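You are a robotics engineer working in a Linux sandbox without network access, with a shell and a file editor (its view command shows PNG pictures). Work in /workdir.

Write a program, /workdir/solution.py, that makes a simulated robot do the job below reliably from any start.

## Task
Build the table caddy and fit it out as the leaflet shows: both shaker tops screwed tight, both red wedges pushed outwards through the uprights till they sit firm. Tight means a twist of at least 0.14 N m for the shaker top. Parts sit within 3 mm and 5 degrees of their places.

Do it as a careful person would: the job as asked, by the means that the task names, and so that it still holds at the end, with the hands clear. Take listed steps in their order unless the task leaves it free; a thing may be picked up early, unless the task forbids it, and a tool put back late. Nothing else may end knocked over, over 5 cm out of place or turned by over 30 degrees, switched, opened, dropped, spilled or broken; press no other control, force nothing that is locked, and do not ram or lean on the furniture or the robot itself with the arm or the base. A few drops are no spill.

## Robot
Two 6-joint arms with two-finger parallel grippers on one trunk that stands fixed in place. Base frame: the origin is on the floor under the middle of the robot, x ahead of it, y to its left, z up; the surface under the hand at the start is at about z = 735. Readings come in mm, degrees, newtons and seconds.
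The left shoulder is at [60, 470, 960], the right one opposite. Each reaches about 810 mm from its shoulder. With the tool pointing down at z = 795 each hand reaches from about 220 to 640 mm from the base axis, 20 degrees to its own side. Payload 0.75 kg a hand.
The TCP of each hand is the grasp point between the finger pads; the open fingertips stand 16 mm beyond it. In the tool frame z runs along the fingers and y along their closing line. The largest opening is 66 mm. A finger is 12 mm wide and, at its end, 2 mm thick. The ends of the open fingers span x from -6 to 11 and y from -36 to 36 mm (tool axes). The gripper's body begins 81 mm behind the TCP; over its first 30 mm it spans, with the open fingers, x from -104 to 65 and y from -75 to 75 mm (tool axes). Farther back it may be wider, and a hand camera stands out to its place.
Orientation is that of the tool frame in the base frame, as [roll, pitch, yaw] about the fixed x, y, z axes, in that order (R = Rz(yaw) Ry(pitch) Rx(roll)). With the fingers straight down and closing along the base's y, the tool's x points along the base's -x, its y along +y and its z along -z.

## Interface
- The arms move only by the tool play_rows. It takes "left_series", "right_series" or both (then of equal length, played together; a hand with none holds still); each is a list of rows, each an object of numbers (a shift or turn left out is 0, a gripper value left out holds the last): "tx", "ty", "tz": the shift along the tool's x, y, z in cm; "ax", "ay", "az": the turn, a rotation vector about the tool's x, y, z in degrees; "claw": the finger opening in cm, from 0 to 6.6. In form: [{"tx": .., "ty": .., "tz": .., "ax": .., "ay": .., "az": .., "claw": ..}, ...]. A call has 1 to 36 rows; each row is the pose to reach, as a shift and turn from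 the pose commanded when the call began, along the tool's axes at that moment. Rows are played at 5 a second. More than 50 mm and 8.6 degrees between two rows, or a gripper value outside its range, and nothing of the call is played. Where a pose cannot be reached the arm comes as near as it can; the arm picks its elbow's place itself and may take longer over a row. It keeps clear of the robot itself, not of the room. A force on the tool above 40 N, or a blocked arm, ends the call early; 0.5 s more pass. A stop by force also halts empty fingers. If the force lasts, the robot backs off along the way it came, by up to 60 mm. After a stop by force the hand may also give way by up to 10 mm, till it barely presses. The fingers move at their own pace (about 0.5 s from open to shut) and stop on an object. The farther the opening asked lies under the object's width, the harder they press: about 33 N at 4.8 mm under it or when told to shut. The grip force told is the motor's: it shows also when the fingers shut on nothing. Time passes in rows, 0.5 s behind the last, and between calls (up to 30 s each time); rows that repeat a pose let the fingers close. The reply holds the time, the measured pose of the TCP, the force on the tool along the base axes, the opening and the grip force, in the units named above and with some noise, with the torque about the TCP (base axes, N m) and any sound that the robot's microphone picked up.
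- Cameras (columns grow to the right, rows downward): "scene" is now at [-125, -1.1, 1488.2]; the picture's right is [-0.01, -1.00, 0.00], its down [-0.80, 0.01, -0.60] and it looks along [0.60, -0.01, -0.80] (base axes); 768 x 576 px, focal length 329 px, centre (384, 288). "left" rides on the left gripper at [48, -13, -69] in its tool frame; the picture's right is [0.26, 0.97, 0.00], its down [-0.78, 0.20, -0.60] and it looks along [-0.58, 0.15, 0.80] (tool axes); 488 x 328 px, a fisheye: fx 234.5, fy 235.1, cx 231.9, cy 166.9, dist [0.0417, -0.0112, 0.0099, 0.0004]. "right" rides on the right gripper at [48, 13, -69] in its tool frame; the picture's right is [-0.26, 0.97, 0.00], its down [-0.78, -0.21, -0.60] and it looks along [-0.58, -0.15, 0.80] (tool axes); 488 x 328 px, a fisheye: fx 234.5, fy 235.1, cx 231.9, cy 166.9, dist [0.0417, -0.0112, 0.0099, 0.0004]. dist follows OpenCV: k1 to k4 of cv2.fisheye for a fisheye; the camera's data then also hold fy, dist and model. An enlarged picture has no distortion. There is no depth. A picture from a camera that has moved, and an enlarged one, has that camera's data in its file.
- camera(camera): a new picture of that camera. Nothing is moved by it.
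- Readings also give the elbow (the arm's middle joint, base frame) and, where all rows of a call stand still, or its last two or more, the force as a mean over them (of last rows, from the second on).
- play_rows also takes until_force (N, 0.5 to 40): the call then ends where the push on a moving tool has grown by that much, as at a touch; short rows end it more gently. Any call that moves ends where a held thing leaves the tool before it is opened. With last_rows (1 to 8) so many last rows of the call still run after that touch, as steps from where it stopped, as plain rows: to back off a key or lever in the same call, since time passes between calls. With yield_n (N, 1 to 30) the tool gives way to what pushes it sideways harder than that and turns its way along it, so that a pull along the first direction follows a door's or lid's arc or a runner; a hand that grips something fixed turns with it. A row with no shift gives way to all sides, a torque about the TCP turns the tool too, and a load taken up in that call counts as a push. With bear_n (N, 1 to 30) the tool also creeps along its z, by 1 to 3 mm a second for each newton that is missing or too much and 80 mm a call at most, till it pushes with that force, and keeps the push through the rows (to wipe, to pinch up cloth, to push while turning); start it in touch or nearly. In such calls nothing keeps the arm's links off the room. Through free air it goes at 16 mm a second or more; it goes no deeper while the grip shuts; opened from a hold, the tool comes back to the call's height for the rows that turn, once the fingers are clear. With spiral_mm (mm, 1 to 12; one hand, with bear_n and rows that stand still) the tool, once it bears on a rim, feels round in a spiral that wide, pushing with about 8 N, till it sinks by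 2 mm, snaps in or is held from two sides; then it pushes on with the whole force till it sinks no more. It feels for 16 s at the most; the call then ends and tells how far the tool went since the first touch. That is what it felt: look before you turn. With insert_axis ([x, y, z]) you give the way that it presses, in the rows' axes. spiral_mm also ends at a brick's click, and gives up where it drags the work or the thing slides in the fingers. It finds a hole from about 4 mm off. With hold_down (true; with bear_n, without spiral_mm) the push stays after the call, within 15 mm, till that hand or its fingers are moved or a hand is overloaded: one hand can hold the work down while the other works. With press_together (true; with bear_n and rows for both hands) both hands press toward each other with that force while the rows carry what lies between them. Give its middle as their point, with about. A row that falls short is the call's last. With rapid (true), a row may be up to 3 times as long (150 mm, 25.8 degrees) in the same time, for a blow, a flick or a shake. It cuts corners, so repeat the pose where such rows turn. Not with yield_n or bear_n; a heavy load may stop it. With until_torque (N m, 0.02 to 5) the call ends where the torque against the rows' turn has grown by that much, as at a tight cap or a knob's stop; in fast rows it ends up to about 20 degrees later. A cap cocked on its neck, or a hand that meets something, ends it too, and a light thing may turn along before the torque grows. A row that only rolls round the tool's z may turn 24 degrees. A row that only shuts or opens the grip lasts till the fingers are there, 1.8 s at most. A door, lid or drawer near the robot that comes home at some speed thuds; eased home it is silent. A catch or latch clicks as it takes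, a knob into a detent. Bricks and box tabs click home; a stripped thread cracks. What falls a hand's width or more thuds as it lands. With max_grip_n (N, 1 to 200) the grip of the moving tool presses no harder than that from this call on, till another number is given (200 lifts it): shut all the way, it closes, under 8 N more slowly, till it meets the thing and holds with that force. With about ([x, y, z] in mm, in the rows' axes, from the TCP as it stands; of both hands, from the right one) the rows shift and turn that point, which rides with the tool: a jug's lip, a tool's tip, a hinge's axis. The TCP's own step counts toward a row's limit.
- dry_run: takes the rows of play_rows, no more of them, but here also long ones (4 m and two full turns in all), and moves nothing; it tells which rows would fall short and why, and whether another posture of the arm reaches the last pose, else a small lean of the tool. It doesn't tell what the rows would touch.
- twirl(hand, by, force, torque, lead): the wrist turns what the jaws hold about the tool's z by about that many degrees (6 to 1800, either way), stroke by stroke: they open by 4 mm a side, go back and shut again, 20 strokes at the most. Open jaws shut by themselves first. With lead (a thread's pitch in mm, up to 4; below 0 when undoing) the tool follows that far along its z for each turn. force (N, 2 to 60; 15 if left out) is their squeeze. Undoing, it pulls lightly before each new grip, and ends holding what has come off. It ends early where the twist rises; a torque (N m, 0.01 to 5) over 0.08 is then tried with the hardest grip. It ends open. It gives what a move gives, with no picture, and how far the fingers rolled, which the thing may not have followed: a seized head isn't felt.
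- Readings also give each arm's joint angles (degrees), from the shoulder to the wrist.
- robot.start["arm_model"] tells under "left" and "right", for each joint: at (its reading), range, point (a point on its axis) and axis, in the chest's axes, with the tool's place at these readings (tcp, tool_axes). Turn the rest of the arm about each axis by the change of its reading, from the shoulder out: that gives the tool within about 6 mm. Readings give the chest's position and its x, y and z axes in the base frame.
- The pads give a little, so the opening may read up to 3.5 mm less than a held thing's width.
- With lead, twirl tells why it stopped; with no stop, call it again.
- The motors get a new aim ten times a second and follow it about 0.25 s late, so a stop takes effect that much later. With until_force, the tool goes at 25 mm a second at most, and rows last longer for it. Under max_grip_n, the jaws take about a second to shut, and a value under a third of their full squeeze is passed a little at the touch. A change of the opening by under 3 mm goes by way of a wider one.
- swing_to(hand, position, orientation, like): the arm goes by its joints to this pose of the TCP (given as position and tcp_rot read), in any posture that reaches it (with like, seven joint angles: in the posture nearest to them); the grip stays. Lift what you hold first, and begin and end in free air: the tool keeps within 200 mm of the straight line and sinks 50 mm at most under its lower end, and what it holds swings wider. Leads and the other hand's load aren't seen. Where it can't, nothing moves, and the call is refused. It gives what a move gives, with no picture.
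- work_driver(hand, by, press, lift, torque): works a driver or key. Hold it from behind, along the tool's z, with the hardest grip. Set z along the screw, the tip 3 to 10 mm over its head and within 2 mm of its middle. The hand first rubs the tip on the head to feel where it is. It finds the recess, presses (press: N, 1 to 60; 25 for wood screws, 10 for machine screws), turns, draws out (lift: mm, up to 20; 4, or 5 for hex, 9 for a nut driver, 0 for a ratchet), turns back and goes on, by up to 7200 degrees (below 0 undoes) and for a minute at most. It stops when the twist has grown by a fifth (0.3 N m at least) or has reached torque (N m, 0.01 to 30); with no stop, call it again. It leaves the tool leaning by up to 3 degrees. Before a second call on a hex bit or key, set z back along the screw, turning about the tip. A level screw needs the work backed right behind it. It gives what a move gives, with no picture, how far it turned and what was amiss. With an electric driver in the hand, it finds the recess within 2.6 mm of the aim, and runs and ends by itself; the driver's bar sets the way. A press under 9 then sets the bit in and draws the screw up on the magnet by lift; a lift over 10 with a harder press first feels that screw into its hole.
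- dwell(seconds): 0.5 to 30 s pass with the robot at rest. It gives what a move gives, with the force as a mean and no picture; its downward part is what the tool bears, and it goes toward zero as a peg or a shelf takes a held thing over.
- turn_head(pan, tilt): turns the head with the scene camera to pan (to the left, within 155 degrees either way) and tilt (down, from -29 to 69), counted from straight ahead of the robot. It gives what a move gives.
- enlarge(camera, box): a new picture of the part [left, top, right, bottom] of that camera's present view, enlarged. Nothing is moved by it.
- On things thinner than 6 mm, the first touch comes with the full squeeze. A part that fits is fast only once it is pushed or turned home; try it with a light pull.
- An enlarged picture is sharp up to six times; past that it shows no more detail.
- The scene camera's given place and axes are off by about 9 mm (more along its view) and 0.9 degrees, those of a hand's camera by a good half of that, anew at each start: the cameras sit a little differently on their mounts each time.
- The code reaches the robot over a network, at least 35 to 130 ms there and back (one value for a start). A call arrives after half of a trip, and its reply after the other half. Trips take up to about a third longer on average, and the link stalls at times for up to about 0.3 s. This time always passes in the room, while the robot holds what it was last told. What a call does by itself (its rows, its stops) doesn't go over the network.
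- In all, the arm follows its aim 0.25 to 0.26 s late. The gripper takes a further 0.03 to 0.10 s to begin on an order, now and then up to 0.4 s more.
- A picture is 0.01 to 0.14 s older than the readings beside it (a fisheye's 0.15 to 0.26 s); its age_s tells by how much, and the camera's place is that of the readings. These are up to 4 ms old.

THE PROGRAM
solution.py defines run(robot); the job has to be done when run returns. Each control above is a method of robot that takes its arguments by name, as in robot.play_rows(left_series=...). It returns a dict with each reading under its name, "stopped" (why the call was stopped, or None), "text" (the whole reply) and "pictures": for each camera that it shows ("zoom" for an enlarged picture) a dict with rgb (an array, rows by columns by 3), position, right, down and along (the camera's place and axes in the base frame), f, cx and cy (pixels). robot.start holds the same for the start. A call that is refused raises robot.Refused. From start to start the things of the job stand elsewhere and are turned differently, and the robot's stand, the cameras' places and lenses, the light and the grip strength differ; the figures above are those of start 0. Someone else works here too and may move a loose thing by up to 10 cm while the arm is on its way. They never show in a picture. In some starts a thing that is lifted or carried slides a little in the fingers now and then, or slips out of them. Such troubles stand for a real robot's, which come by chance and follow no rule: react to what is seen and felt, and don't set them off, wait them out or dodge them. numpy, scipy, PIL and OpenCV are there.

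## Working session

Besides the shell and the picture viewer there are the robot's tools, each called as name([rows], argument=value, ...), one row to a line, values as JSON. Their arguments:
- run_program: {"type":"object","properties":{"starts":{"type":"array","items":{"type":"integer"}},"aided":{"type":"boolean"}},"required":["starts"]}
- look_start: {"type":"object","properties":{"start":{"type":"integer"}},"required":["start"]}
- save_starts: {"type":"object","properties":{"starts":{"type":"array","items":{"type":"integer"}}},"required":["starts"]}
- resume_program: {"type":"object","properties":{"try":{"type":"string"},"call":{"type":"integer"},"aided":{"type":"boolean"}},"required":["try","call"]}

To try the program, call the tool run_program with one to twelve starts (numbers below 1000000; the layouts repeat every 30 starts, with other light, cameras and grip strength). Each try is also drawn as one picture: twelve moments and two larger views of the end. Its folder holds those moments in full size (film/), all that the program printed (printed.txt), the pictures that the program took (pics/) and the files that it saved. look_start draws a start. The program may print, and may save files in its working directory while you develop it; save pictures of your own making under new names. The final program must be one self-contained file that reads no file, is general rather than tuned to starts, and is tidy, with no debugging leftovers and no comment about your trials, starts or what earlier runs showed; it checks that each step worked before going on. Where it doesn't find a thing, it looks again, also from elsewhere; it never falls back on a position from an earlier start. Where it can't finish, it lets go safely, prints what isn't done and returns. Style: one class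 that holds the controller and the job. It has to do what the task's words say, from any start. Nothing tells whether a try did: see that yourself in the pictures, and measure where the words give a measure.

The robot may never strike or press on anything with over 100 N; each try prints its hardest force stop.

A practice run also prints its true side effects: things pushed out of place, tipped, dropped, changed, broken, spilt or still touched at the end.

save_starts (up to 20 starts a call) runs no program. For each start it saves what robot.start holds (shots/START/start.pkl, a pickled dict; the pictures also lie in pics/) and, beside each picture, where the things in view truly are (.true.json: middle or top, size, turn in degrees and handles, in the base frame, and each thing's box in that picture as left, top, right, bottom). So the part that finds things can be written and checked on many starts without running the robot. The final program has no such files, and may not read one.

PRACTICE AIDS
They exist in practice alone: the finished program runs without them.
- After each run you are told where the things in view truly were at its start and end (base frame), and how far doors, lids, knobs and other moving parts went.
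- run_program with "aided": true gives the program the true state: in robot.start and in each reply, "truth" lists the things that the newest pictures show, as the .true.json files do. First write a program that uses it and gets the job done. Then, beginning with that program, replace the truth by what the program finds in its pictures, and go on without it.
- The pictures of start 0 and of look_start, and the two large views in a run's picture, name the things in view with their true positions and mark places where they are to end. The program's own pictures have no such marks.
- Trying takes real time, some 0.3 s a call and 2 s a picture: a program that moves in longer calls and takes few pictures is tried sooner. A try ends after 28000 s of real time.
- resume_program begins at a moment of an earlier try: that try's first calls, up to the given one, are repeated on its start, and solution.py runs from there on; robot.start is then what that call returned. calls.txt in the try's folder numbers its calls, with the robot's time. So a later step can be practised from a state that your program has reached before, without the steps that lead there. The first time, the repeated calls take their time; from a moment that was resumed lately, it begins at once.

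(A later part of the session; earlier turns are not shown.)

```bash
cd /workdir && head -c 29000 src/j_job.py
```

```text
    # ------------------------------------------------------------ the base

    def ways_to(self, station):
        """Ways along which the base can slide there, clear of all that has to stay."""
        stay = self.fixtures + [(thing.kind.shape, thing.pose) for thing in self.things if thing.kind in (PLATE, RACK)]
        shares = np.linspace(0, 1, 9)
        for start in sorted(self.base.pose @ BASE.turns, key=lambda start: gap(start, station)[1]):
            twist = twist_between(start, station)
            for late, bow in itertools.product((1, 2.5, 0.4), (0, 30, -30, 60, -60)):
                way = np.array([shift(0, bow * np.sin(np.pi * share), 0)
                                @ twisted(start, twist * share ** np.repeat([max(1 / late, 1), max(late, 1)], 3))
                                for share in shares])
                room = clearance(carried(way, BASE.beads), stay).min(1)
                if room[-1] < 12:
                    return
                if room.min() > min(10, room[0] - 1):
                    yield way

    def workable(self, station, margin):
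        """Whether the arms can bring the plate and tighten the tops on a base that is so near that station."""
        (plate,), nearer, farther = self.all_of(PLATE), shift(-margin * X) @ station, shift(-margin * Y) @ station
        uprights = [(UPRIGHT.shape, farther @ step.seat) for step in STEPS[:2]]
        if not self.best_plan(plate, self.options(plate, plate.pose, bodies=self.fixtures), farther,
                              self.seat_options(plate, STEPS[2], farther, self.fixtures + uprights)):
            return False
        for step in [step for step in STEPS if step.kind is SHAKER]:
            others = [(other.kind.shape, nearer @ other.seat) for other in STEPS
                      if other.kind not in (BAR, WEDGE) and norm(other.seat[:2, 3] - step.seat[:2, 3]) > 1]
            if not self.pair_of_holds(nearer @ step.seat, self.fixtures + others, 5):
                return False
        return True

    def choose_station(self):
        """A way for the base to where the arms best reach its seats, with the round holes to the robot."""
        left, right = (apply(calibrated_frames(hand, arm.unknowns)[1], shoulder(hand)) for hand, arm in self.arms.items())
        chest = planar([*(left + right)[:2] / 2, TABLE, np.arctan2(right[0] - left[0], left[1] - right[1])])
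        states = np.array(list(itertools.product(range(335, 410, 9), range(-200, 200, 10), [0], np.radians(range(-100, -65, 10)))))
        stations, costs = chest @ planar(states), ((states[:, 0] - 370) / 25) ** 2
        for step in STEPS:
            beyond = stretch((stations @ step.seat @ step.kind.grasps.holds[0])[:, :3] @ [*FINGERTIP, 1])
            own = int(step.kind not in (PLATE, HOLDER))
            costs += (np.minimum(beyond[own], beyond[1 - own] + 120) / 60) ** 2 * (4 if step.kind is PLATE else 1)
        stations = stations[np.argsort(costs)]
        for station in stations[self.on_table(carried(stations, BASE.beads)[..., :3], 4).all(1)]:
            way = next(self.ways_to(station), None)
            if way is not None and self.workable(station, 8):
                return way
        return None

    def shift_plate(self):
        """Moves the plate to the left as far as its battens bear it, to make room for the base."""
        plate, = self.all_of(PLATE)
        place = next(place for shape, place in self.fixtures if shape is BATTENS) @ shift(-28, 0, 0)
        plan = self.best_plan(plate, self.options(plate, plate.pose), place, self.options(plate, place))
        if plan is None or alike(PLATE, plate.pose, place, 4, 3):
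            raise RuntimeError("there is no place to build the caddy")
        self.pick(plate, plan)
        self.set_down(plan.arm, place)

    def hinders(self, thing):
        """Whether a part that can be grasped now is in the caddy's way, or would be hemmed in when its turn comes."""
        room = clearance(carried(thing.pose[None], thing.kind.beads), self.reserved, 200).min()
        cost = self.options(thing, thing.pose).min() if room < 200 else np.inf
        built = list(itertools.takewhile(lambda body: body[0] is not thing.kind.shape, self.reserved))
        return np.isfinite(cost) and (room < 18 or self.options(thing, thing.pose, bodies=self.bodies(thing) + built).min() > cost + 5)

    def make_room(self, way):
        """Keeps free the base's way and the caddy's place at its end."""
        self.reserved = [(BASE.shape, place) for place in way] + [(step.kind.shape, way[-1] @ step.seat) for step in STEPS]
        for _ in range(10):
            hindering = [thing for thing in self.things if thing.kind not in (BASE, PLATE, RACK, UPRIGHT)
                         and apply(thing.pose, thing.kind.shape.corners)[:, 2].min() < TABLE + 8 and self.hinders(thing)]
            if not hindering:
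                return
            thing = min(hindering, key=lambda thing: self.options(thing, thing.pose).min())
            self.set_aside(thing, self.options(thing, shift(0, 0, 260) @ way[-1], 0))
            self.review()

    def drag(self, way):
        """Slides the base along the way as far as one grasp can take it, best by the end that has farther to go."""
        costs = np.cumsum([self.options(self.base, place, 0) for place in way], 0)
        tools = way[:, None, None] @ BASE.turns @ BASE.grasps.holds[:, None]
        joints = np.stack([self.solve(arm, tools) for arm in self.arms.values()], 1)
        costs[1:][np.maximum.accumulate(np.abs(np.diff(joints, axis=0)).max(-1)) > 1] = np.inf
        count = np.isfinite(costs).any((1, 2, 3)).sum()
        if count < 2:
            raise RuntimeError("the base can't be grasped")
        costs = costs[count - 1] / count - norm((tools[count - 1] - tools[0])[..., :3, 3]) / 4
        side, which, twin = np.unravel_index(costs.argmin(), costs.shape)
        plan = self.new_plan(self.base, side, BASE.grasps, which, twin)
        arm = plan.arm
        self.take_hold(self.base, plan)
        path = self.solve(arm, way[:count] @ plan.turn @ inverse(arm.grip))
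        self.drive(arm, self.paced(arm, path, 8), free=False)
        # The soft arm trails the dragged base: make up for that, then take the strain off.
        self.drive(arm, np.linspace(path[-1], 2 * path[-1] - arm.joints, 4), free=False)
        self.drive(arm, [arm.joints], free=False)
        self.release(arm)
        if not self.sight(self.base, arm, 8):
            raise RuntimeError("the base did not follow")

    def place_base(self):
        """Draws the base to where the arms can build on it."""
        self.review()
        for thing in list(self.missing):
            if not self.find(thing, self.overview()) and thing.kind in (BASE, PLATE, HOLDER, BAR):
                raise RuntimeError(f"the {thing.kind.name} is not to be found")
        while (way := self.choose_station()) is None:
            self.shift_plate()
        self.make_room(way)
        for _ in range(6):
            misses = [norm(self.base.pose[:3, 3] - place[:3, 3]) + 2.5 * misfit(BASE, self.base.pose, place)[1] for place in way]
            here = min(np.argmin(misses), len(way) - 2)
            self.base.pose = nearest_turn(BASE, self.base.pose, way[here])
            if misses[-1] < 20 and self.workable(self.base.pose, 2):
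                self.base_near = True
                return
            self.drag(np.array([self.base.pose, *way[here + 1:]]))
        raise RuntimeError("the base could not be drawn near")

    # ------------------------------------------------------------ building

    def occupant(self, step):
        return next((thing for thing in self.things if thing.step is step), None)

    def guides(self, step):
        """The built-in parts into or onto which that step's part goes."""
        things = [thing for thing in self.all_of(step.guide) if thing.seat is not None]
        return [thing for thing in things if thing.seat[0, 3] * step.seat[0, 3] >= 0]

    def in_line(self, step, seat, distance):
        """The pose so far before the seat that is in line with the guides as they were measured."""
        goal, guides = self.base.pose @ seat @ shift(distance * step.way), self.guides(step)
        if not guides or step.guide is PLATE and distance < 5:
            return goal
        points = apply(goal, [guide.seat[0, 3] * (len(guides) - 1) * seat[0, :3] for guide in guides])
        moves = np.array([apply(guide.pose @ inverse(self.base.pose @ guide.seat), point) - point
                          for guide, point in zip(guides, points)]) * [1, 1, 0]
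        spin = np.cross(points[-1] - points[0], moves[-1] - moves[0]) / (2 * POST) ** 2
        return twisted(goal, np.r_[moves.mean(0), spin])

    def short_of(self, thing, step):
        """How far a part is before its seat, and how far beside the way to it."""
        offset = local(self.base.pose @ step.seat, thing.pose[:3, 3])
        distance = offset @ unit(step.way)
        return distance, norm(offset - distance * unit(step.way))

    def entered(self, thing, step):
        distance, aside = self.short_of(thing, step)
        return (-12 < distance < max(step.entries[0] - 12, step.entries[0] / 2 + 1) and aside < 9
                and misfit(thing.kind, thing.pose, self.base.pose @ step.seat)[1] < 20)

    def fit_in(self, arm, step, seat):
        """Threads the load past each of its entries and on to its seat."""
        thing, way = arm.load, -unit((self.base.pose @ seat)[:3, :3] @ step.way)

        def tool_at(distance):
            return self.in_line(step, seat, distance) @ inverse(arm.grip)

        def past(entry):
            return self.short_of(thing, step)[0] < max(entry - 4, step.stop + 5)

        for entry in step.entries:
            if entry != step.entries[0] and not past(entry + 12):
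                self.ease(arm, tool_at(entry + 5), way)
            for _ in itertools.takewhile(lambda _: not past(entry), range(4)):
                self.settle(arm, tool_at(entry + 6), arm.grip[:3, 3], 1.5)
                self.sight_load(arm)
                self.settle(arm, tool_at(entry + 3), arm.grip[:3, 3])
                self.ease(arm, tool_at(max(entry - 9, step.stop)), way)
                self.sight_load(arm)
            if not past(entry):
                raise RuntimeError(f"the {step.name} does not go in")
        for _ in itertools.takewhile(lambda _: not past(0), range(3)):
            if step.guide is PLATE:
                self.ease(arm, tool_at(4), way)
                self.sight_load(arm)
                self.settle(arm, tool_at(2), arm.grip[:3, 3])
            self.ease(arm, tool_at(step.stop), way)
            self.sight_load(arm)
        if not self.entered(thing, step):
            raise RuntimeError(f"the {step.name} does not go in")

    def choose(self, step):
        """A part for the step and how to grasp it; if need be, one is first laid out anew."""
        things, seat = [thing for thing in self.all_of(step.kind) if thing.step is None], self.base.pose @ step.seat
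        sets = self.seat_options(things[0], step, self.base.pose)
        for _ in range(4):
            picks = [self.options(thing, thing.pose) for thing in things]
            plans = [(thing, self.best_plan(thing, pick, seat, sets)) for thing, pick in zip(things, picks)]
            if any(plan for _, plan in plans):
                return min([pair for pair in plans if pair[1]], key=lambda pair: pair[1].cost)
            self.set_aside(things[np.argmin([pick.min() for pick in picks])], sets)
        raise RuntimeError(f"no grasp brings the {step.name} to its place")

    def enrol(self, thing, step):
        """Counts a part as built in if it sits well; a wedge need only have entered."""
        slack = 0.3 * self.tries[step.name]
        seat = self.base.pose @ step.seat
        if (self.entered(thing, step) and self.short_of(thing, step)[1] < 3 + slack and lean(thing.pose) < 6
                if step.kind in (TOP, WEDGE) else alike(thing.kind, thing.pose, seat, 2.1 + slack, 3.3 + slack)):
            thing.step, thing.seat = step, inverse(self.base.pose) @ nearest_turn(thing.kind, seat, thing.pose)
        return thing.step is step

    def install(self, step):
        """Puts in the step's part, or sets right one that has got stuck or sits askew."""
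        self.review()
        self.make_room([self.base.pose])
        if all(thing.step for thing in self.all_of(step.kind)):
            if not self.find(next(thing for thing in self.missing if thing.kind is step.kind), self.overview()):
                raise RuntimeError(f"the {step.name} is not to be found")
        thing = next((thing for thing in self.all_of(step.kind) if thing.step is None and self.entered(thing, step)), None)
        if thing is None:
            thing, plan = self.choose(step)
            seat = inverse(self.base.pose) @ plan.place
            self.pick(thing, plan)
            self.travel(plan.arm, shift(0, 0, LIFT - 6) @ self.in_line(step, seat, step.entries[0] + 6) @ inverse(plan.arm.grip))
        elif self.sight(thing) and self.enrol(thing, step):
            return
        else:
            picks = self.options(thing, thing.pose, 5)
            plan = self.best_plan(thing, picks, thing.pose, picks + self.options(
                thing, nearest_turn(thing.kind, self.base.pose @ step.seat, thing.pose), 5))
            if plan is None:
                raise RuntimeError(f"the {step.name} sits askew and can't be grasped")
            self.take_hold(thing, plan)
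            seat = nearest_turn(thing.kind, step.seat, inverse(self.base.pose) @ thing.pose)
        self.sight_load(plan.arm)
        self.fit_in(plan.arm, step, seat)
        self.release(plan.arm)
        if not (self.sight(thing, plan.arm, 2) and self.enrol(thing, step)):
            raise RuntimeError(f"the {step.name} does not sit right")

    # ------------------------------------------------------------ screwing

    def holds_round(self, arm, point, tilts, sweep, obstacles, least=5):
        """Tool poses at that point of a round part from which the hand can sweep so many steps of 5 degrees."""
        tools = (shift(point) @ np.array([turn(Z, angle) for angle in range(0, 360, 5)])
                 @ np.array([DOWN @ turn(Y, tilt) @ shift(-FINGERTIP) for tilt in tilts])[:, None])
        joints = self.solve(arm, np.array([tools, tools @ shift(0, 0, -TOP.stand_off)]))
        good = (leeway(joints).min(0) > 0) & (np.abs(joints[0] - joints[1]).max(-1) < 0.8)
        room = np.where(good, 5 + leeway(joints[0]), -99)
        for postures in joints[:, good]:
            fingers, rest = (clearance(beads, obstacles, 20).min(1) for beads in self.arm_beads(arm, postures, SCREW_OPENING))
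            room[good] = np.min([room[good], fingers + 4, rest, trunk_room(arm.hand, postures) + 1], 0)
        room = np.min([np.roll(room, k, 1) for k in range(sweep + 1)], 0)
        room[np.abs(joints[0] - np.roll(joints[0], sweep, 1)).max(-1) > 0.15 * sweep + 0.1] = -99
        rows, columns = np.nonzero(room > least)
        beads = [part for k in {0, sweep} for fingers, rest in [self.arm_beads(arm, joints[0][rows, columns - k], SCREW_OPENING)]
                 for part in (fingers[:, np.tile(FINGER_BEADS[:, 2] < -5, 2)], rest)]
        return Record(arm=arm, tools=tools[rows, columns], beads=np.concatenate(beads, 1),
                      merits=np.minimum(room[rows, columns], 13) - np.abs(tilts)[rows] / (12 if sweep else 40))

    def pair_of_holds(self, shaker, obstacles, least):
        """(arm, tool pose) for a hand on a shaker at that pose and for one on its top, with at least so much room."""
        best, obstacles = (-np.inf, None), obstacles + [(BENCH.shape, self.table.pose)]
        for holder, turner in itertools.permutations(self.arms.values()):
            holds = self.holds_round(holder, shaker[:3, 3] + 53 * Z, [-70, -65, -60, -55, 50, 55, 60, 65, 70], 0,
                                     obstacles, least)
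            turns = self.holds_round(turner, shaker[:3, 3] + (TOP_HOME + 12) * Z, [-40, -30, -20, 20, 30], 4,
                                     obstacles, least)
            flat = turns.beads.reshape(-1, 4)
            for tool, beads, merit in zip(holds.tools, holds.beads, holds.merits) if len(flat) else ():
                gaps = (cdist(flat[:, :3], beads[:, :3]) - flat[:, 3:] - beads[:, 3]).reshape(len(turns.tools), -1).min(1)
                merits = np.where(gaps > 6 + 1.6 * least, np.minimum(gaps, 18) + turns.merits + merit, -np.inf)
                if merits.max() > best[0]:
                    best = merits.max(), [(holder, tool), (turner, turns.tools[merits.argmax()])]
        return best[1]

    def clasp(self, thing, arm, tool):
        """Grasps a shaker or its top with the tool turned so, and returns the hold on its upright axis."""
        hold = shift(-thing.pose[:3, 3]) @ tool
        self.travel(arm, tool @ shift(0, 0, -TOP.stand_off), SCREW_OPENING)
        if not self.sight(thing, arm, 1):
            raise RuntimeError(f"the {thing.kind.name} is not where it was")
        arm.plan = Record(opening=SCREW_OPENING, width=42, stand_off=TOP.stand_off)
        self.settle(arm, shift(thing.pose[:3, 3]) @ hold @ shift(0, 0, -19))
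        self.settle(arm, shift(thing.pose[:3, 3]) @ hold)
        self.shut(arm)
        return hold

    def top_height(self, top, shaker, arm=None):
        """Measures how high a top is on its shaker."""
        if not self.sight(top, arm, 2):
            raise RuntimeError("the shaker top has come off")
        height = top.pose[2, 3] - shaker.pose[2, 3]
        top.seat[2, 3] = shaker.seat[2, 3] + height
        return height

    def run_down(self, top, shaker, height):
        """Screws a top down with one hand; pressing on it keeps the shaker from turning along."""
        obstacles = self.bodies(top, shaker) + [(BENCH.shape, self.table.pose)]
        holds = max((self.holds_round(arm, shaker.pose[:3, 3] + (TOP_HOME + 14) * Z, range(-30, 31, 10), STROKE // 5, obstacles)
                     for arm in self.arms.values()), key=lambda holds: holds.merits.max(initial=-99))
        if not len(holds.tools):
            raise RuntimeError("no hand can turn the shaker top")
        arm = holds.arm
        self.park(self.other(arm))
        hold = self.clasp(top, arm, pose(holds.tools[holds.merits.argmax()], top.pose[:3, 3] + 12 * Z) @ shift(-FINGERTIP))
        angles = np.r_[0, 0, np.linspace(0, STROKE, 12), STROKE, STROKE]
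        for stroke in range(int((height - TOP_HOME) / PITCH * 360 / STROKE) + 3):
            heights = np.maximum(height + 0.7 - (stroke * STROKE + angles) * PITCH / 360, TOP_HOME + 0.4)
            path = self.solve(arm, np.array([shift(shaker.pose[:3, 3] + z * Z) @ turn(Z, -angle) @ hold
                                             for z, angle in zip(heights, angles)]))
            if stroke:
                self.regrip(arm, path[2:-2])
            self.drive(arm, path, free=False, forces=np.outer([6, 12] + [16] * 12 + [9, 3], -Z))
        self.release(arm)
        top.pose = pose(top.pose, shaker.pose[:3, 3] + (TOP_HOME + 0.5) * Z)
        return self.top_height(top, shaker, arm)

    def regrip(self, arm, path):
        """Opens, goes back to the start of the stroke and shuts again."""
        self.set_opening(arm, SCREW_OPENING)
        self.drive(arm, path[::-1])
        self.settle(arm, self.tool(arm, path[0]), within=1.2)
        self.shut(arm)

    def tighten(self, top, shaker):
        """Holds the shaker with one hand and turns the top with the other till it is tight in two strokes running."""
        pair = next(filter(None, (self.pair_of_holds(shaker.pose, self.bodies(top, shaker), least) for least in (5, 3, 1))), None)
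        if not pair:
            raise RuntimeError("the hands can't hold the shaker and its top at once")
        (holder, tool), (turner, other_tool) = pair
        other_hold = shift(-shaker.pose[:3, 3] - TOP_HOME * Z) @ other_tool
        self.park(turner)
        self.clasp(shaker, holder, tool)
        hold = self.clasp(top, turner, shift(top.pose[:3, 3]) @ other_hold)
        path = self.solve(turner, shift(top.pose[:3, 3]) @ np.array([turn(Z, -angle) for angle in range(0, 21, 2)]) @ hold)
        tight = []
        while len(tight) < 8 and tight[-2:] != [True, True]:
            if tight:
                self.regrip(turner, path[::2])
            twists = []
            for joints in itertools.takewhile(lambda _: max(twists, default=0) < FULL_TWIST, path[1:]):
                self.drive(turner, [joints], free=False)
                twists.append((self.reply[f"{turner.hand}_ft_torque"][2] - self.reply[f"{holder.hand}_ft_torque"][2]) / 2)
            tight.append(twists[-1] >= FULL_TWIST or np.sort(twists)[-3] > TIGHT_TWIST)
        self.release(turner)
        self.park(turner)
        self.release(holder)
        return self.top_height(top, shaker, holder) < TOP_HOME + 1.5 and all(tight[-2:])

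    def screw(self, step):
        top, (shaker,) = self.occupant(step), self.guides(step)
        height = top.pose[2, 3] - shaker.pose[2, 3]
        for _ in range(3):
            height = self.run_down(top, shaker, height)
            if height < TOP_HOME + 1.2:
                top.fast = self.tighten(top, shaker)
                return

    # ------------------------------------------------------------ wedging

    def drive_wedge(self, step):
        """Squeezes the wedge's head towards the upright, a millimetre at a time, till the grip meets resistance."""
        wedge = self.occupant(step)
        seated = new_thing(WEDGE, self.in_line(step, step.seat, 0))
        costs = self.options(wedge, seated.pose, 0, grasps=SQUEEZES)
        plan = self.best_plan(wedge, costs, seated.pose, costs, SQUEEZES)
        if plan is None:
            raise RuntimeError(f"no hand can push the {step.name} home")
        arm = plan.arm
        self.park(self.other(arm))
        self.travel(arm, seated.pose @ plan.hold @ shift(0, 0, -plan.stand_off), plan.opening)
        if not self.sight(wedge, arm, 2):
            raise RuntimeError(f"the {step.name} is not where it was")
        arm.plan, goal = plan, self.in_line(step, step.seat, 0) @ plan.hold
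        short = max(self.short_of(wedge, step)[0], 0)
        wide = self.in_line(step, step.seat, short / 2) @ plan.hold
        self.settle(arm, wide @ shift(0, 0, -15))
        self.settle(arm, wide)
        self.glide(arm, goal, opening=plan.width + 8, free=False)
        for opening in plan.width + np.array([3, 1, 0, -1, -2, -3, -4]):
            self.set_opening(arm, opening)
            if opening < plan.width and self.reply[f"{arm.hand}_grasp_force"] > FIRM:
                break
        firm = self.reply[f"{arm.hand}_grasp_force"] > FIRM
        self.release(arm)
        wedge.fast = self.sight(wedge, arm, 2) and self.short_of(wedge, step)[0] < (1 if firm else -2)

    # ------------------------------------------------------------ the whole job

    def check_caddy(self):
        """Looks the caddy over with the arms away; what has left its seat counts as not built in."""
        if not (self.sight(self.base) or self.sight(self.base, mm=25)):
            raise RuntimeError("the caddy is not where it was")
        for thing in [thing for thing in self.things if thing.seat is not None]:
            if not self.sight(thing, mm=1.5):
                self.lose(thing)
            elif not alike(thing.kind, thing.pose, self.base.pose @ thing.seat, 5, 6):
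                thing.step, thing.seat, thing.fast = None, None, False

    def inspect(self):
        self.park(*self.arms.values())
        self.check_caddy()
        self.inspected = all(self.occupant(step) for step in STEPS)

    def duties(self):
        """What is still to do, in the leaflet's order, as (words, action) pairs."""
        if not self.surveyed:
            yield "finding the parts", self.survey
        for arm in self.arms.values():
            if len(arm.fixes) < FIXES:
                yield f"calibrating the {arm.hand} arm", partial(self.calibrate, arm)
        if not self.base_near:
            yield "drawing the base near", self.place_base
        for step in STEPS:
            thing = self.occupant(step)
            if thing is None:
                yield step.name, partial(self.install, step)
            if step.kind in (TOP, WEDGE) and not (thing and thing.fast):
                yield f"fastening the {step.name}", partial(self.screw if step.kind is TOP else self.drive_wedge, step)
        if not self.inspected:
            yield "checking the caddy", self.inspect

    def let_go(self, arm):
        """Leaves the load where the caddy bears it or else where it came from, and draws back."""
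        if arm.load is not None and arm.width < arm.plan.width / 2:
            arm.load = None
        thing = arm.load
        if thing not in (None, self.base) and not any(self.entered(thing, step) for step in STEPS if step.kind is thing.kind):
            self.set_down(arm, arm.plan.origin)
        elif arm.plan is not None:
            self.release(arm)

    def recover(self):
        """Frees and parks the hands after a trouble, and sees what has become of the caddy."""
        arms = sorted(self.arms.values(), key=lambda arm: -self.tool(arm)[2, 3])
        for _, arm in itertools.product(range(3), arms):
            with suppress(*self.troubles):
                self.let_go(arm)
                self.park(arm)
        if self.base_near:
            with suppress(*self.troubles):
                self.check_caddy()

    def work(self):
        while duty := next(self.duties(), None):
            words, action = duty
            self.tries[words] += 1
            if self.tries[words] > PATIENCE:
                break
            try:
                action()
            except self.troubles as trouble:
                print(f"{words}: {trouble}")
                self.recover()
        left = [words for words, _ in self.duties()]
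        print(f"Not done: {', '.join(left)}." if left else "The caddy is built and fitted out.")
```

```bash
cd /workdir && cat src/g_control.py src/e_parts.py
```

```text
# ---------------------------------------------------------------- the job

FRICTION = np.radians([0.13, 0.78, 0.34, 0.09, 0.14, 0.12])
LEVERS = np.array([550, 550, 380, 200, 200, 60])
LIFT = 30
PARKING = {hand: shift(300, 700 * side, 1080) @ DOWN for hand, side in SIDE.items()}
FIXED = np.zeros((6, 0))
IN_HAND = spread([2.5, 0.7, 2.5], [1.5, 3.5, 1.5])
SLIDING = np.array([0.6, 0, 0.6, 0.3, 1, 0.3])
SEAT_PULL = np.array([0.2, 0.2, 0.6, 0.5, 0.5, 0.1])
LEVELS = (0, 16, 54)
FIXES, PATIENCE = 7, 6
SCREW_OPENING, STROKE = 51, 75
TIGHT_TWIST, FULL_TWIST = 0.24, 0.36  # N m as read, well over the 0.14 asked and the joints' friction
FIRM = 0.5  # N on a wedge's head


def new_arm(hand):
    """Each joint is aimed past its goal by its bias, and by its friction in the way that it last went."""
    return Record(hand=hand, joints=None, width=FULL_OPENING, command=None, plan=None, load=None, grip=None,
                  bias=np.zeros(6), way=np.zeros(6),
                  unknowns=np.zeros(18), covariance=np.eye(18), fixes=[], trim=np.eye(4), mount=None)


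def new_thing(kind, place=None):
    """A part that is built in has a step and a seat on the base; fast tells that it is screwed or wedged."""
    return Record(identity=object(), kind=kind, pose=place, step=None, seat=None, fast=False)


def first_level(thing):
    """The height at which a thing is laid out: the plate is on battens, the uprights are in their rack."""
    return TABLE + 16 * (thing.kind is PLATE) + RACK_SOCKETS[0][2, 3] * (thing.kind is UPRIGHT)


def loose_doubt(thing, mm):
    """The doubt of a part's pose; one that lies flat on the table can only slide and turn."""
    kind = thing.kind
    degrees = np.degrees(0.6 * mm / kind.shape.radius)
    spin = 0 if kind.symmetry > 4 and abs(thing.pose[2, 2]) > 0.9 else degrees
    if any(norm((thing.pose[2] - rest[2] - [0, 0, 0, TABLE]) * [50, 50, 50, 1]) < 2.5 for rest in kind.rests):
        return spread([mm, mm, 0.2], [0.1, 0.1, spin])
    return spread([mm, mm, mm / 2], [degrees / 2, degrees / 2, spin])


def leaning_doubt(thing, eye, degrees):
    """The doubt of a part that was seen from that eye, but may be nearer or farther and lean by so much."""
    depth = 12 * np.r_[unit(centre_of(thing) - eye), 0, 0, 0]
    return np.c_[spread([2, 2, 0], [degrees, degrees, 0 if thing.kind.symmetry > 4 and lean(thing.pose) < 25 else degrees]), depth]


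def centre_of(thing):
    return apply(thing.pose, thing.kind.shape.centre)


def stretch(points):
    """For each arm, how far these points lie beyond the easy reach of an upright tool."""
    return np.array([np.maximum(norm(points + 210 * Z - shoulder(hand)) - 560, 0) for hand in SIDE])


class Caddy:
    """The controller and the job. A step that goes wrong raises RuntimeError and is tried again."""

    def __init__(self, robot):
        self.robot, self.troubles = robot, (RuntimeError, robot.Refused)
        self.arms = {hand: new_arm(hand) for hand in SIDE}
        self.table, self.base = new_thing(BENCH, shift(560, 0, TABLE)), new_thing(BASE)
        self.things, self.missing = [], [self.base, new_thing(RACK)] + [new_thing(step.kind) for step in STEPS]
        self.fixtures, self.reserved = [(TRUNK, np.eye(4))], []
        self.scene, self.lenses, self.grey = None, {}, {}
        self.surveyed = self.base_near = self.inspected = False
        self.tries, self.head_turns = Counter(), itertools.cycle([(0, 48), (-12, 52), (10, 44)])
        self.random = np.random.default_rng(0)
        self.note(robot.start)

    # ------------------------------------------------------------ moving

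    def note(self, reply):
        """Takes over the readings; the finely read position sharpens the joint angles."""
        self.reply = reply
        for hand, arm in self.arms.items():
            side = SIDE[hand]
            joints = np.radians(np.delete(reply[f"{hand}_joint angles"], 2)) * [-side, 1, 1, -side, 1, -side]
            read = pose(Rotation.from_euler("xyz", reply[f"{hand}_tcp_rot"], degrees=True).as_matrix(),
                        reply[f"{hand}_position"])
            tool, slope = forward(hand, joints)
            weighted = slope.T * np.repeat([1e2, 1e6], 3)
            arm.joints = joints + np.linalg.solve(weighted @ slope + 1e6 * np.eye(6),
                                                  weighted @ twist_between(tool, read))
            arm.width = reply[f"{hand}_gripper_width"]
            if arm.load is not None:
                arm.load.pose = self.tool(arm) @ arm.grip

    def tool(self, arm, joints=None):
        zeros, foot, flange = calibrated_frames(arm.hand, arm.unknowns)
        return foot @ links(arm.hand, (arm.joints if joints is None else joints) + zeros)[-1] @ flange @ arm.trim

    def solve(self, arm, tools):
        zeros, foot, flange = calibrated_frames(arm.hand, arm.unknowns)
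        return backward(arm.hand, inverse(foot) @ tools @ inverse(flange @ arm.trim)) - zeros

    def swing(self, arm, joints):
        """Goes to a posture by an absolute command, from which later rows can be counted."""
        arm.command = forward(arm.hand, joints + droop(arm.hand, joints))[0]
        side = SIDE[arm.hand]
        self.note(self.robot.swing_to(
            hand=arm.hand, position=arm.command[:3, 3].tolist(),
            orientation=Rotation.from_matrix(arm.command[:3, :3]).as_euler("xyz", degrees=True).tolist(),
            like=np.insert(np.degrees(joints) * [-side, 1, 1, -side, 1, -side], 2, 0).tolist()))

    def take_command(self, arm):
        """After a call that ended early the commanded pose is unknown, so it is set anew."""
        if arm.command is None:
            with suppress(self.robot.Refused):
                self.swing(arm, arm.joints)

    def play(self, arm, commands, opening=None):
        """Plays the commanded poses, one to a row; tells whether all were played in full."""
        for first in range(0, len(commands), 36):
            batch = np.array(commands[first:first + 36])
            rows = [dict(zip(("tx", "ty", "tz", "ax", "ay", "az"),
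                             [*(step[:3, 3] / 10).tolist(), *np.degrees(rotation_vector(step)).tolist()]))
                    for step in inverse(arm.command) @ batch]
            if opening is not None:
                rows[0]["claw"] = float(np.clip(opening / 10, 0, 6.6))
            self.note(self.robot.play_rows(**{f"{arm.hand}_series": rows}))
            arm.command = batch[-1]
            if self.reply["stopped"] or "out of reach" in self.reply["text"]:
                arm.command = None
                return False
        return True

    def drive(self, arm, path, opening=None, free=True, forces=(0, 0, 0)):
        """Follows postures, aiming past each for weight and friction. Free moves teach the bias."""
        self.take_command(arm)
        last, commands = arm.joints, []
        for joints, force in zip(path, np.broadcast_to(forces, (len(path), 3))):
            moving = np.abs(joints - last) * LEVERS > 0.35
            arm.way, last = np.where(moving, np.sign(joints - last), arm.way), np.where(moving, joints, last)
            commands.append(forward(arm.hand, joints + droop(arm.hand, joints, force) + arm.bias + arm.way * FRICTION)[0])
        if self.play(arm, commands + commands[-1:], opening):
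            arm.bias += 0.15 * free * np.clip(path[-1] - arm.joints, -0.01, 0.01)
        elif self.reply["stopped"] or gap(self.tool(arm), self.tool(arm, path[-1]))[0] > 12:
            raise RuntimeError(f"the {arm.hand} arm stopped: {self.reply['stopped'] or 'out of reach'}")

    def paced(self, arm, path, stride):
        """Picks rows from a dense path, easing in and out, at most about stride mm apart."""
        tools = self.tool(arm, path)
        steps = np.max([norm(np.diff(tools[:, :3, 3], axis=0)) / stride,
                        norm(rotation_vector(np.linalg.inv(tools[:-1]) @ tools[1:])) / np.radians(6),
                        np.abs(np.diff(path, axis=0)).max(1) / np.radians(8)], axis=0)
        done = np.r_[0, np.cumsum(steps + 1e-9)]
        count = int(done[-1]) + 4 if done[-1] > 1 else 2
        speeds = np.minimum(np.minimum(np.arange(1, count + 1), np.arange(count, 0, -1)), 4)
        marks = np.cumsum(speeds) / speeds.sum() * done[-1]
        return np.array([np.interp(marks, done, column) for column in path.T]).T

    def line(self, arm, goal):
        start = self.tool(arm)
        twist = twist_between(start, goal)
        path = self.solve(arm, np.array([twisted(start, share * twist) for share in np.linspace(0, 1, 16)]))
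        if leeway(path).min() < min(-6, leeway(arm.joints) - 1) or np.abs(np.diff(path, axis=0)).max() > 0.4:
            raise RuntimeError(f"a straight move is out of the {arm.hand} arm's reach")
        return path

    def glide(self, arm, goal, stride=14, opening=None, free=True):
        self.drive(arm, self.paced(arm, self.line(arm, goal), stride), opening, free)

    def settle(self, arm, goal, point=FINGERTIP, within=0.9):
        """Glides to the goal and corrects until the given point of the tool is there."""
        self.glide(arm, goal)
        joints, lead = self.solve(arm, goal), 0
        for _ in range(4):
            if norm((apply(goal, point) - apply(self.tool(arm), point)) * [1, 1, 0.5]) < within:
                break
            miss = joints - arm.joints
            lead = np.where(miss * arm.way > 0, lead + 0.55 * miss, 0)
            self.drive(arm, [joints + lead] * 2, free=False)

    def set_opening(self, arm, opening):
        for _ in range(2):
            self.take_command(arm)
            if self.play(arm, [arm.command] * 3, opening):
                break

    # ------------------------------------------------------------ keeping clear

    def arm_bodies(self, arm):
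        zeros, foot, _ = calibrated_frames(arm.hand, arm.unknowns)
        chain, tool = links(arm.hand, arm.joints + zeros), self.tool(arm)
        return ([(FINGERS[side], tool @ shift(0, side * arm.width / 2, 0)) for side in FINGERS]
                + [(HAND[arm.hand], tool), (FOREARM_SHAPE, foot @ chain[3]), (UPPER_ARM_SHAPE, foot @ chain[1])])

    def bodies(self, *but):
        return self.fixtures + [(thing.kind.shape, thing.pose) for thing in self.things if thing not in but]

    def other(self, arm):
        return next(other for other in self.arms.values() if other is not arm)

    def obstacles(self, arm):
        other = self.other(arm)
        return (self.bodies(arm.load) + [(BENCH.shape, self.table.pose), (JAWS, self.tool(other))]
                + self.arm_bodies(other)[2:])

    def arm_beads(self, arm, joints, width):
        """Beads of the fingers and of the rest of the arm, for each posture."""
        zeros, foot, _ = calibrated_frames(arm.hand, arm.unknowns)
        fingers, hand = gripper_beads(arm.hand, self.tool(arm, joints), width)
        forearm = carried(foot @ links(arm.hand, joints + zeros)[3], FOREARM_BEADS)
        return fingers, np.concatenate([hand, forearm], 1)

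    def room(self, arm, joints, width, limit=50):
        """For each posture, how far the arm and its load stay from everything else."""
        beads = list(self.arm_beads(arm, joints, width))
        if arm.load is not None:
            beads.append(carried(self.tool(arm, joints) @ arm.grip, arm.load.kind.beads))
        room = clearance(np.concatenate(beads, 1), self.obstacles(arm), limit).min(1)
        return np.minimum(room, 3 * trunk_room(arm.hand, joints))

    def way_out(self, arm, joints, width, margin):
        """Small steps from a posture up and away from what is near."""
        steps = [joints]
        while len(steps) < 16:
            twists = self.random.standard_normal((60, 6)) @ spread(7, 3) + [0, 0, 5, 0, 0, 0]
            tools = np.array([twisted(self.tool(arm, steps[-1]), twist) for twist in twists])
            joints = self.solve(arm, tools)
            room = self.room(arm, joints, width, margin + 14)
            best = np.argmax(room + 0.15 * twists[:, 2] + 0.3 * np.minimum(leeway(joints), 10) - 99 * (leeway(joints) < 0))
            steps.append(joints[best])
            if room[best] > margin + 12:
                break
        return steps[1:]

    def waypoints(self, arm, goal):
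        """Postures above the direct way to the goal posture."""
        between = self.tool(arm, np.linspace(arm.joints, goal, 5))
        inward = unit((shoulder(arm.hand) - between[:, :3, 3]) * [1, 1, 0])
        return self.solve(arm, np.array([
            twisted(tool, np.r_[up * Z + back * way, slant * np.cross(Z, way)]) for tool, way in zip(between, inward)
            for up in (0, 45, 100, 160, 230) for back, slant in ((0, 0), (0, 0.3), (70, 0), (150, 0.2))]))

    def route(self, arm, goal, width, margin):
        """A short, dense path to the goal posture that keeps the margin, except near its ends."""
        nodes = np.vstack([*[self.way_out(arm, end, width, margin) for end in (arm.joints, goal)], self.waypoints(arm, goal)])
        nodes = np.vstack([arm.joints, goal, nodes[leeway(nodes) > 0]])
        room, ends = self.room(arm, nodes[:2], width), self.tool(arm, nodes[:2])[:, :3, 3]

        def free(joints):
            from_ends = norm(self.tool(arm, joints)[:, None, :3, 3] - ends)
            return self.room(arm, joints, width, margin + 1) > np.minimum(margin, (room - 2 + 0.1 * from_ends).min(1))

        nodes = nodes[free(nodes)]
        places = self.tool(arm, nodes)[:, :3, 3]
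        lengths = norm(places[:, None] - places) + 60 * np.abs(nodes[:, None] - nodes).max(2)
        queue, paths = [(0.0, 0.0, 0, 0)], {}
        while queue and 1 not in paths:
            _, cost, before, node = heapq.heappop(queue)
            leg = np.linspace(nodes[before], nodes[node], int(lengths[before, node] / 12) + 2)
            if node not in paths and free(leg[::4]).all() and free(leg).all():
                paths[node] = np.vstack([paths[before], leg]) if paths else leg
                for after, length in enumerate(lengths[node] + cost + 30):
                    heapq.heappush(queue, (length + 1.6 * lengths[after, 1], length, node, after))
        return paths.get(1)

    def travel(self, arm, goal, opening=None, margin=24):
        arm.trim = np.eye(4)
        if leeway(self.solve(arm, goal)) < -5:
            raise RuntimeError(f"the {arm.hand} arm's goal is out of reach")
        for share in (1, 0.8, 0.6, 0.4, 0.3):
            path = self.route(arm, self.solve(arm, goal), max(arm.width, opening or 0), share * margin)
            if path is not None:
                self.drive(arm, self.paced(arm, path, 24 if arm.load is not None else 36), opening)
                return
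        raise RuntimeError(f"the {arm.hand} arm finds no free way")

    def park(self, *arms):
        for arm in arms:
            if gap(self.tool(arm), PARKING[arm.hand])[0] > 60:
                self.travel(arm, PARKING[arm.hand])
# ---------------------------------------------------------------- parts

def resting(shape, up):
    """The pose in which a shape lies on the plane z = 0, over the origin, with that side up."""
    up = unit(up)
    across = unit(np.cross(up, X if abs(up[0]) < 0.9 else Z))
    lying = pose(np.array([np.cross(across, up), across, up]))
    return shift(*-apply(lying, shape.centre)[:2], -apply(lying, shape.corners)[:, 2].min()) @ lying


def pinch(point, axis, width, play=9.0, cost=0.0, askew=0):
    """Grasps round one closing line. Fingers that come askew turn the part as they shut."""
    axis = unit(axis)
    across = unit(np.cross(axis, -Z))
    upright = pose(np.c_[across, axis, np.cross(across, axis)], point)
    tools = [turn(Z, flip) @ turn(Y, tilt) @ shift(-FINGERTIP) for flip in (0, 180) for tilt in range(-180, 180, 10)]
    return [(upright @ tool, upright @ turn(Z, askew) @ tool, width, min(width + 2 * play, FULL_OPENING), cost)
            for tool in tools]


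def new_grasps(rows, place=np.eye(4)):
    """holds are the tool's poses on the held part, aims those on the part before the fingers shut."""
    holds, aims, widths, openings, costs = map(np.array, zip(*rows))
    return Record(holds=place @ holds, aims=place @ aims, widths=widths, openings=openings, costs=costs)


def possible_grasps(rows, part):
    """The grasps in which the hand keeps clear of the part itself; those that blind its camera cost more."""
    every = new_grasps(rows)
    beads = [beads for hand in SIDE for beads in gripper_beads(hand, every.holds, every.openings)]
    grasps = new_grasps(list(itertools.compress(rows, clearance(np.concatenate(beads, 1), part).min(1) > -0.5)))
    grasps.costs += (50 - clearance(carried(grasps.holds, HAND_CAMERA), part, 50)[:, 0]) / 6
    return grasps


def new_kind(name, shape, colour, ups, symmetry, pinches=(), stand_off=55.0):
    """colour: the middle and spread of its log(red / green) and log(green / blue), less the table's."""
    kind = Record(name=name, shape=shape, colour=np.array(colour), symmetry=symmetry, stand_off=stand_off,
                  rests=[resting(shape, up) for up in ups],
                  turns=np.array([turn(Z, 360 * k / symmetry) for k in range(symmetry)]))
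    points = surface_points(shape)
    kind.beads = np.c_[points, np.zeros(len(points))]
    if pinches:
        kind.grasps = possible_grasps(sum(pinches, []), [(shape, np.eye(4))])
    return kind


BASE = new_kind("base", slotted_shape(256, 200, 16, (12.4, 30.4), 1.37), [(0.22, 0.38), (0.09, 0.13)], [Z], 2,
                [pinch((121.1, 0, 10), X, 13.8, 3.5)], 45)
PLATE = new_kind("pierced plate", plate_shape(), [(0.04, 0.11), (0.05, 0.07)], [Z], 1,
                 [pinch((0, 38, 6), X, 27.2), pinch((0, 46, 6), X, 27.2, cost=1), pinch((0, 42, 8), X, 27.2, cost=3)])
BAR = new_kind("handle bar", slotted_shape(270, 36, 14, (13.15, 25), 1.47), [(0.21, 0.37), (0.09, 0.13)], [Z, Y], 2,
               [pinch((0, 0, 10), Y, 36), pinch((40, 0, 10), Y, 36, cost=2), pinch((124.8, 0, 10), X, 20.4, 4, 5)])
UPRIGHT = new_kind("upright", upright_shape(), [(0.42, 0.38), (0.13, 0.14)], [X], 2,
                   [pinch((0, 0, 180), X, 11.6), pinch((0, 0, 150), X, 11.6, cost=1), pinch((0, 0, 170), Y, 34, cost=1),
                    pinch((0, 0, 130), Y, 34, cost=1), pinch((0, 0, 210), Y, 24, cost=5)], 85)
HOLDER = new_kind("holder", holder_shape(), [(0.8, 0.13), (0.4, 0.17)], [Z, (1, 0, 0.05), -Z], 4,
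                  [pinch((31.1, 0, 98), (1, 0, -0.05), 5.1), pinch((0, 0, 18), X, 59, cost=8)])
SHAKER = new_kind("shaker", turned_shape([(21, 1.4), (21, 63), (15.83, 74), (13.86, 74)], (21, 1, 62),
                                         [(20, 0), (21, 1.4), (21, 63)], [(17, 63), (17, 71), (15.8, 74)]),
                  [(0.12, 0.22), (0.08, 0.11)], [Z, X, -Z], 24,
                  [pinch((0, 0, 52), X, 42, 7), pinch((0, 0, 20), X, 42, cost=3)], 60)
POT = new_kind("toothpick pot", turned_shape([(16, 1.4), (16, 61), (12.83, 62)], (16, 1, 61),
                                             [(15, 0), (16, 1.4), (16, 61), (15, 62)]),
               [(-0.11, 0.56), (0.12, 0.27)], [Z, X, -Z], 24,
               [pinch((0, 0, 51), X, 32), pinch((0, 0, 16), X, 32, cost=3)])
TOP = new_kind("shaker top", turned_shape([(21, 0), (21, 12.35), (18.1, 15.55)], (21, 0, 13),
                                          [(21, 0), (21, 12.35), (18.1, 15.55)]),
               [(0.32, 0.22), (0.09, 0.12)], [Z, X, -Z], 24, [pinch((0, 0, 12), X, 42, 6), pinch((0, 0, 5), X, 42, cost=3)], 45)
WEDGE = new_kind("wedge", wedge_shape(), [(0.74, 0.17), (0.26, 0.15)], [Z, Y, -Y, (-0.145, 0, -1)], 1,
                 [pinch((-18, 0, 10), Y, 10), pinch((-18, 0, 12), Y, 10, 4, 3), pinch((10, 0, 9.5), Y, 10, 4, 4),
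                  pinch((0, 0, 9.5), X, 56, cost=4), *[pinch((-16, 0, 10), Y, 10, 10, 6, askew) for askew in (-22, 22)]])
RACK = new_kind("rack", rack_shape(), [(0.1, 0.23), (0.07, 0.1)], [Z], 2)
BENCH = new_kind("table", slab_shape(720, 1299, -32, 0, 8), [(0, 0), (0.06, 0.06)], [Z], 2)
BATTENS = block_shape(*[[(89 * side, 101 * side), (-85, 85), (-16, -0.5)] for side in (-1, 1)])
BACK_OF_TABLE = block_shape([(170, 400), (-650, 650), (115, 290)], [(210, 400), (-650, 650), (0, 115)])
RACK_SOCKETS = [shift(x, 0, 3) for x in (-40, 40)]

TOP_LOOSE, TOP_HOME, PITCH = 70.0, 64.4, 3.0

# Tool poses on a wedge in which one finger is behind its head and the other outside the upright.
SQUEEZES = new_grasps(pinch((0, 0, 0), X, 42, 12), shift(-6.5, 0, 18) @ turn(Y, -10))


def new_steps(kind, x, y, z, guide, entries, way=Z, stop=-2):
    """A part goes to its seat on the base against the way. So far before the seat it enters its guide, and it stops."""
    return [Record(name=f"{word}{kind.name}", kind=kind, seat=shift(x * side, y, z) @ turn(Z, 90 - 90 * side),
                   guide=guide, entries=entries, way=np.array(way), stop=stop)
            for word, side in ((("left ", -1), ("right ", 1)) if x else (("", 1),))]


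# The leaflet, with the round holes to the robot.
STEPS = [*new_steps(UPRIGHT, POST, 0, 1, BASE, [15]),
         *new_steps(PLATE, 0, 0, 46, UPRIGHT, [183, 140]),
         *new_steps(HOLDER, SQUARE_PITCH, SQUARE_ROW, 16, PLATE, [38]),
         *new_steps(POT, 0, ROUND_ROW, 16, PLATE, [38]),
         *new_steps(SHAKER, ROUND_PITCH, ROUND_ROW, 16, PLATE, [38]),
         *new_steps(TOP, ROUND_PITCH, ROUND_ROW, 16 + TOP_LOOSE, SHAKER, [4]),
         *new_steps(BAR, 0, 0, 186, UPRIGHT, [43]),
         *new_steps(WEDGE, 100.5, 0, 200, UPRIGHT, [26], way=(-1, 0, 0.07), stop=2)]
```

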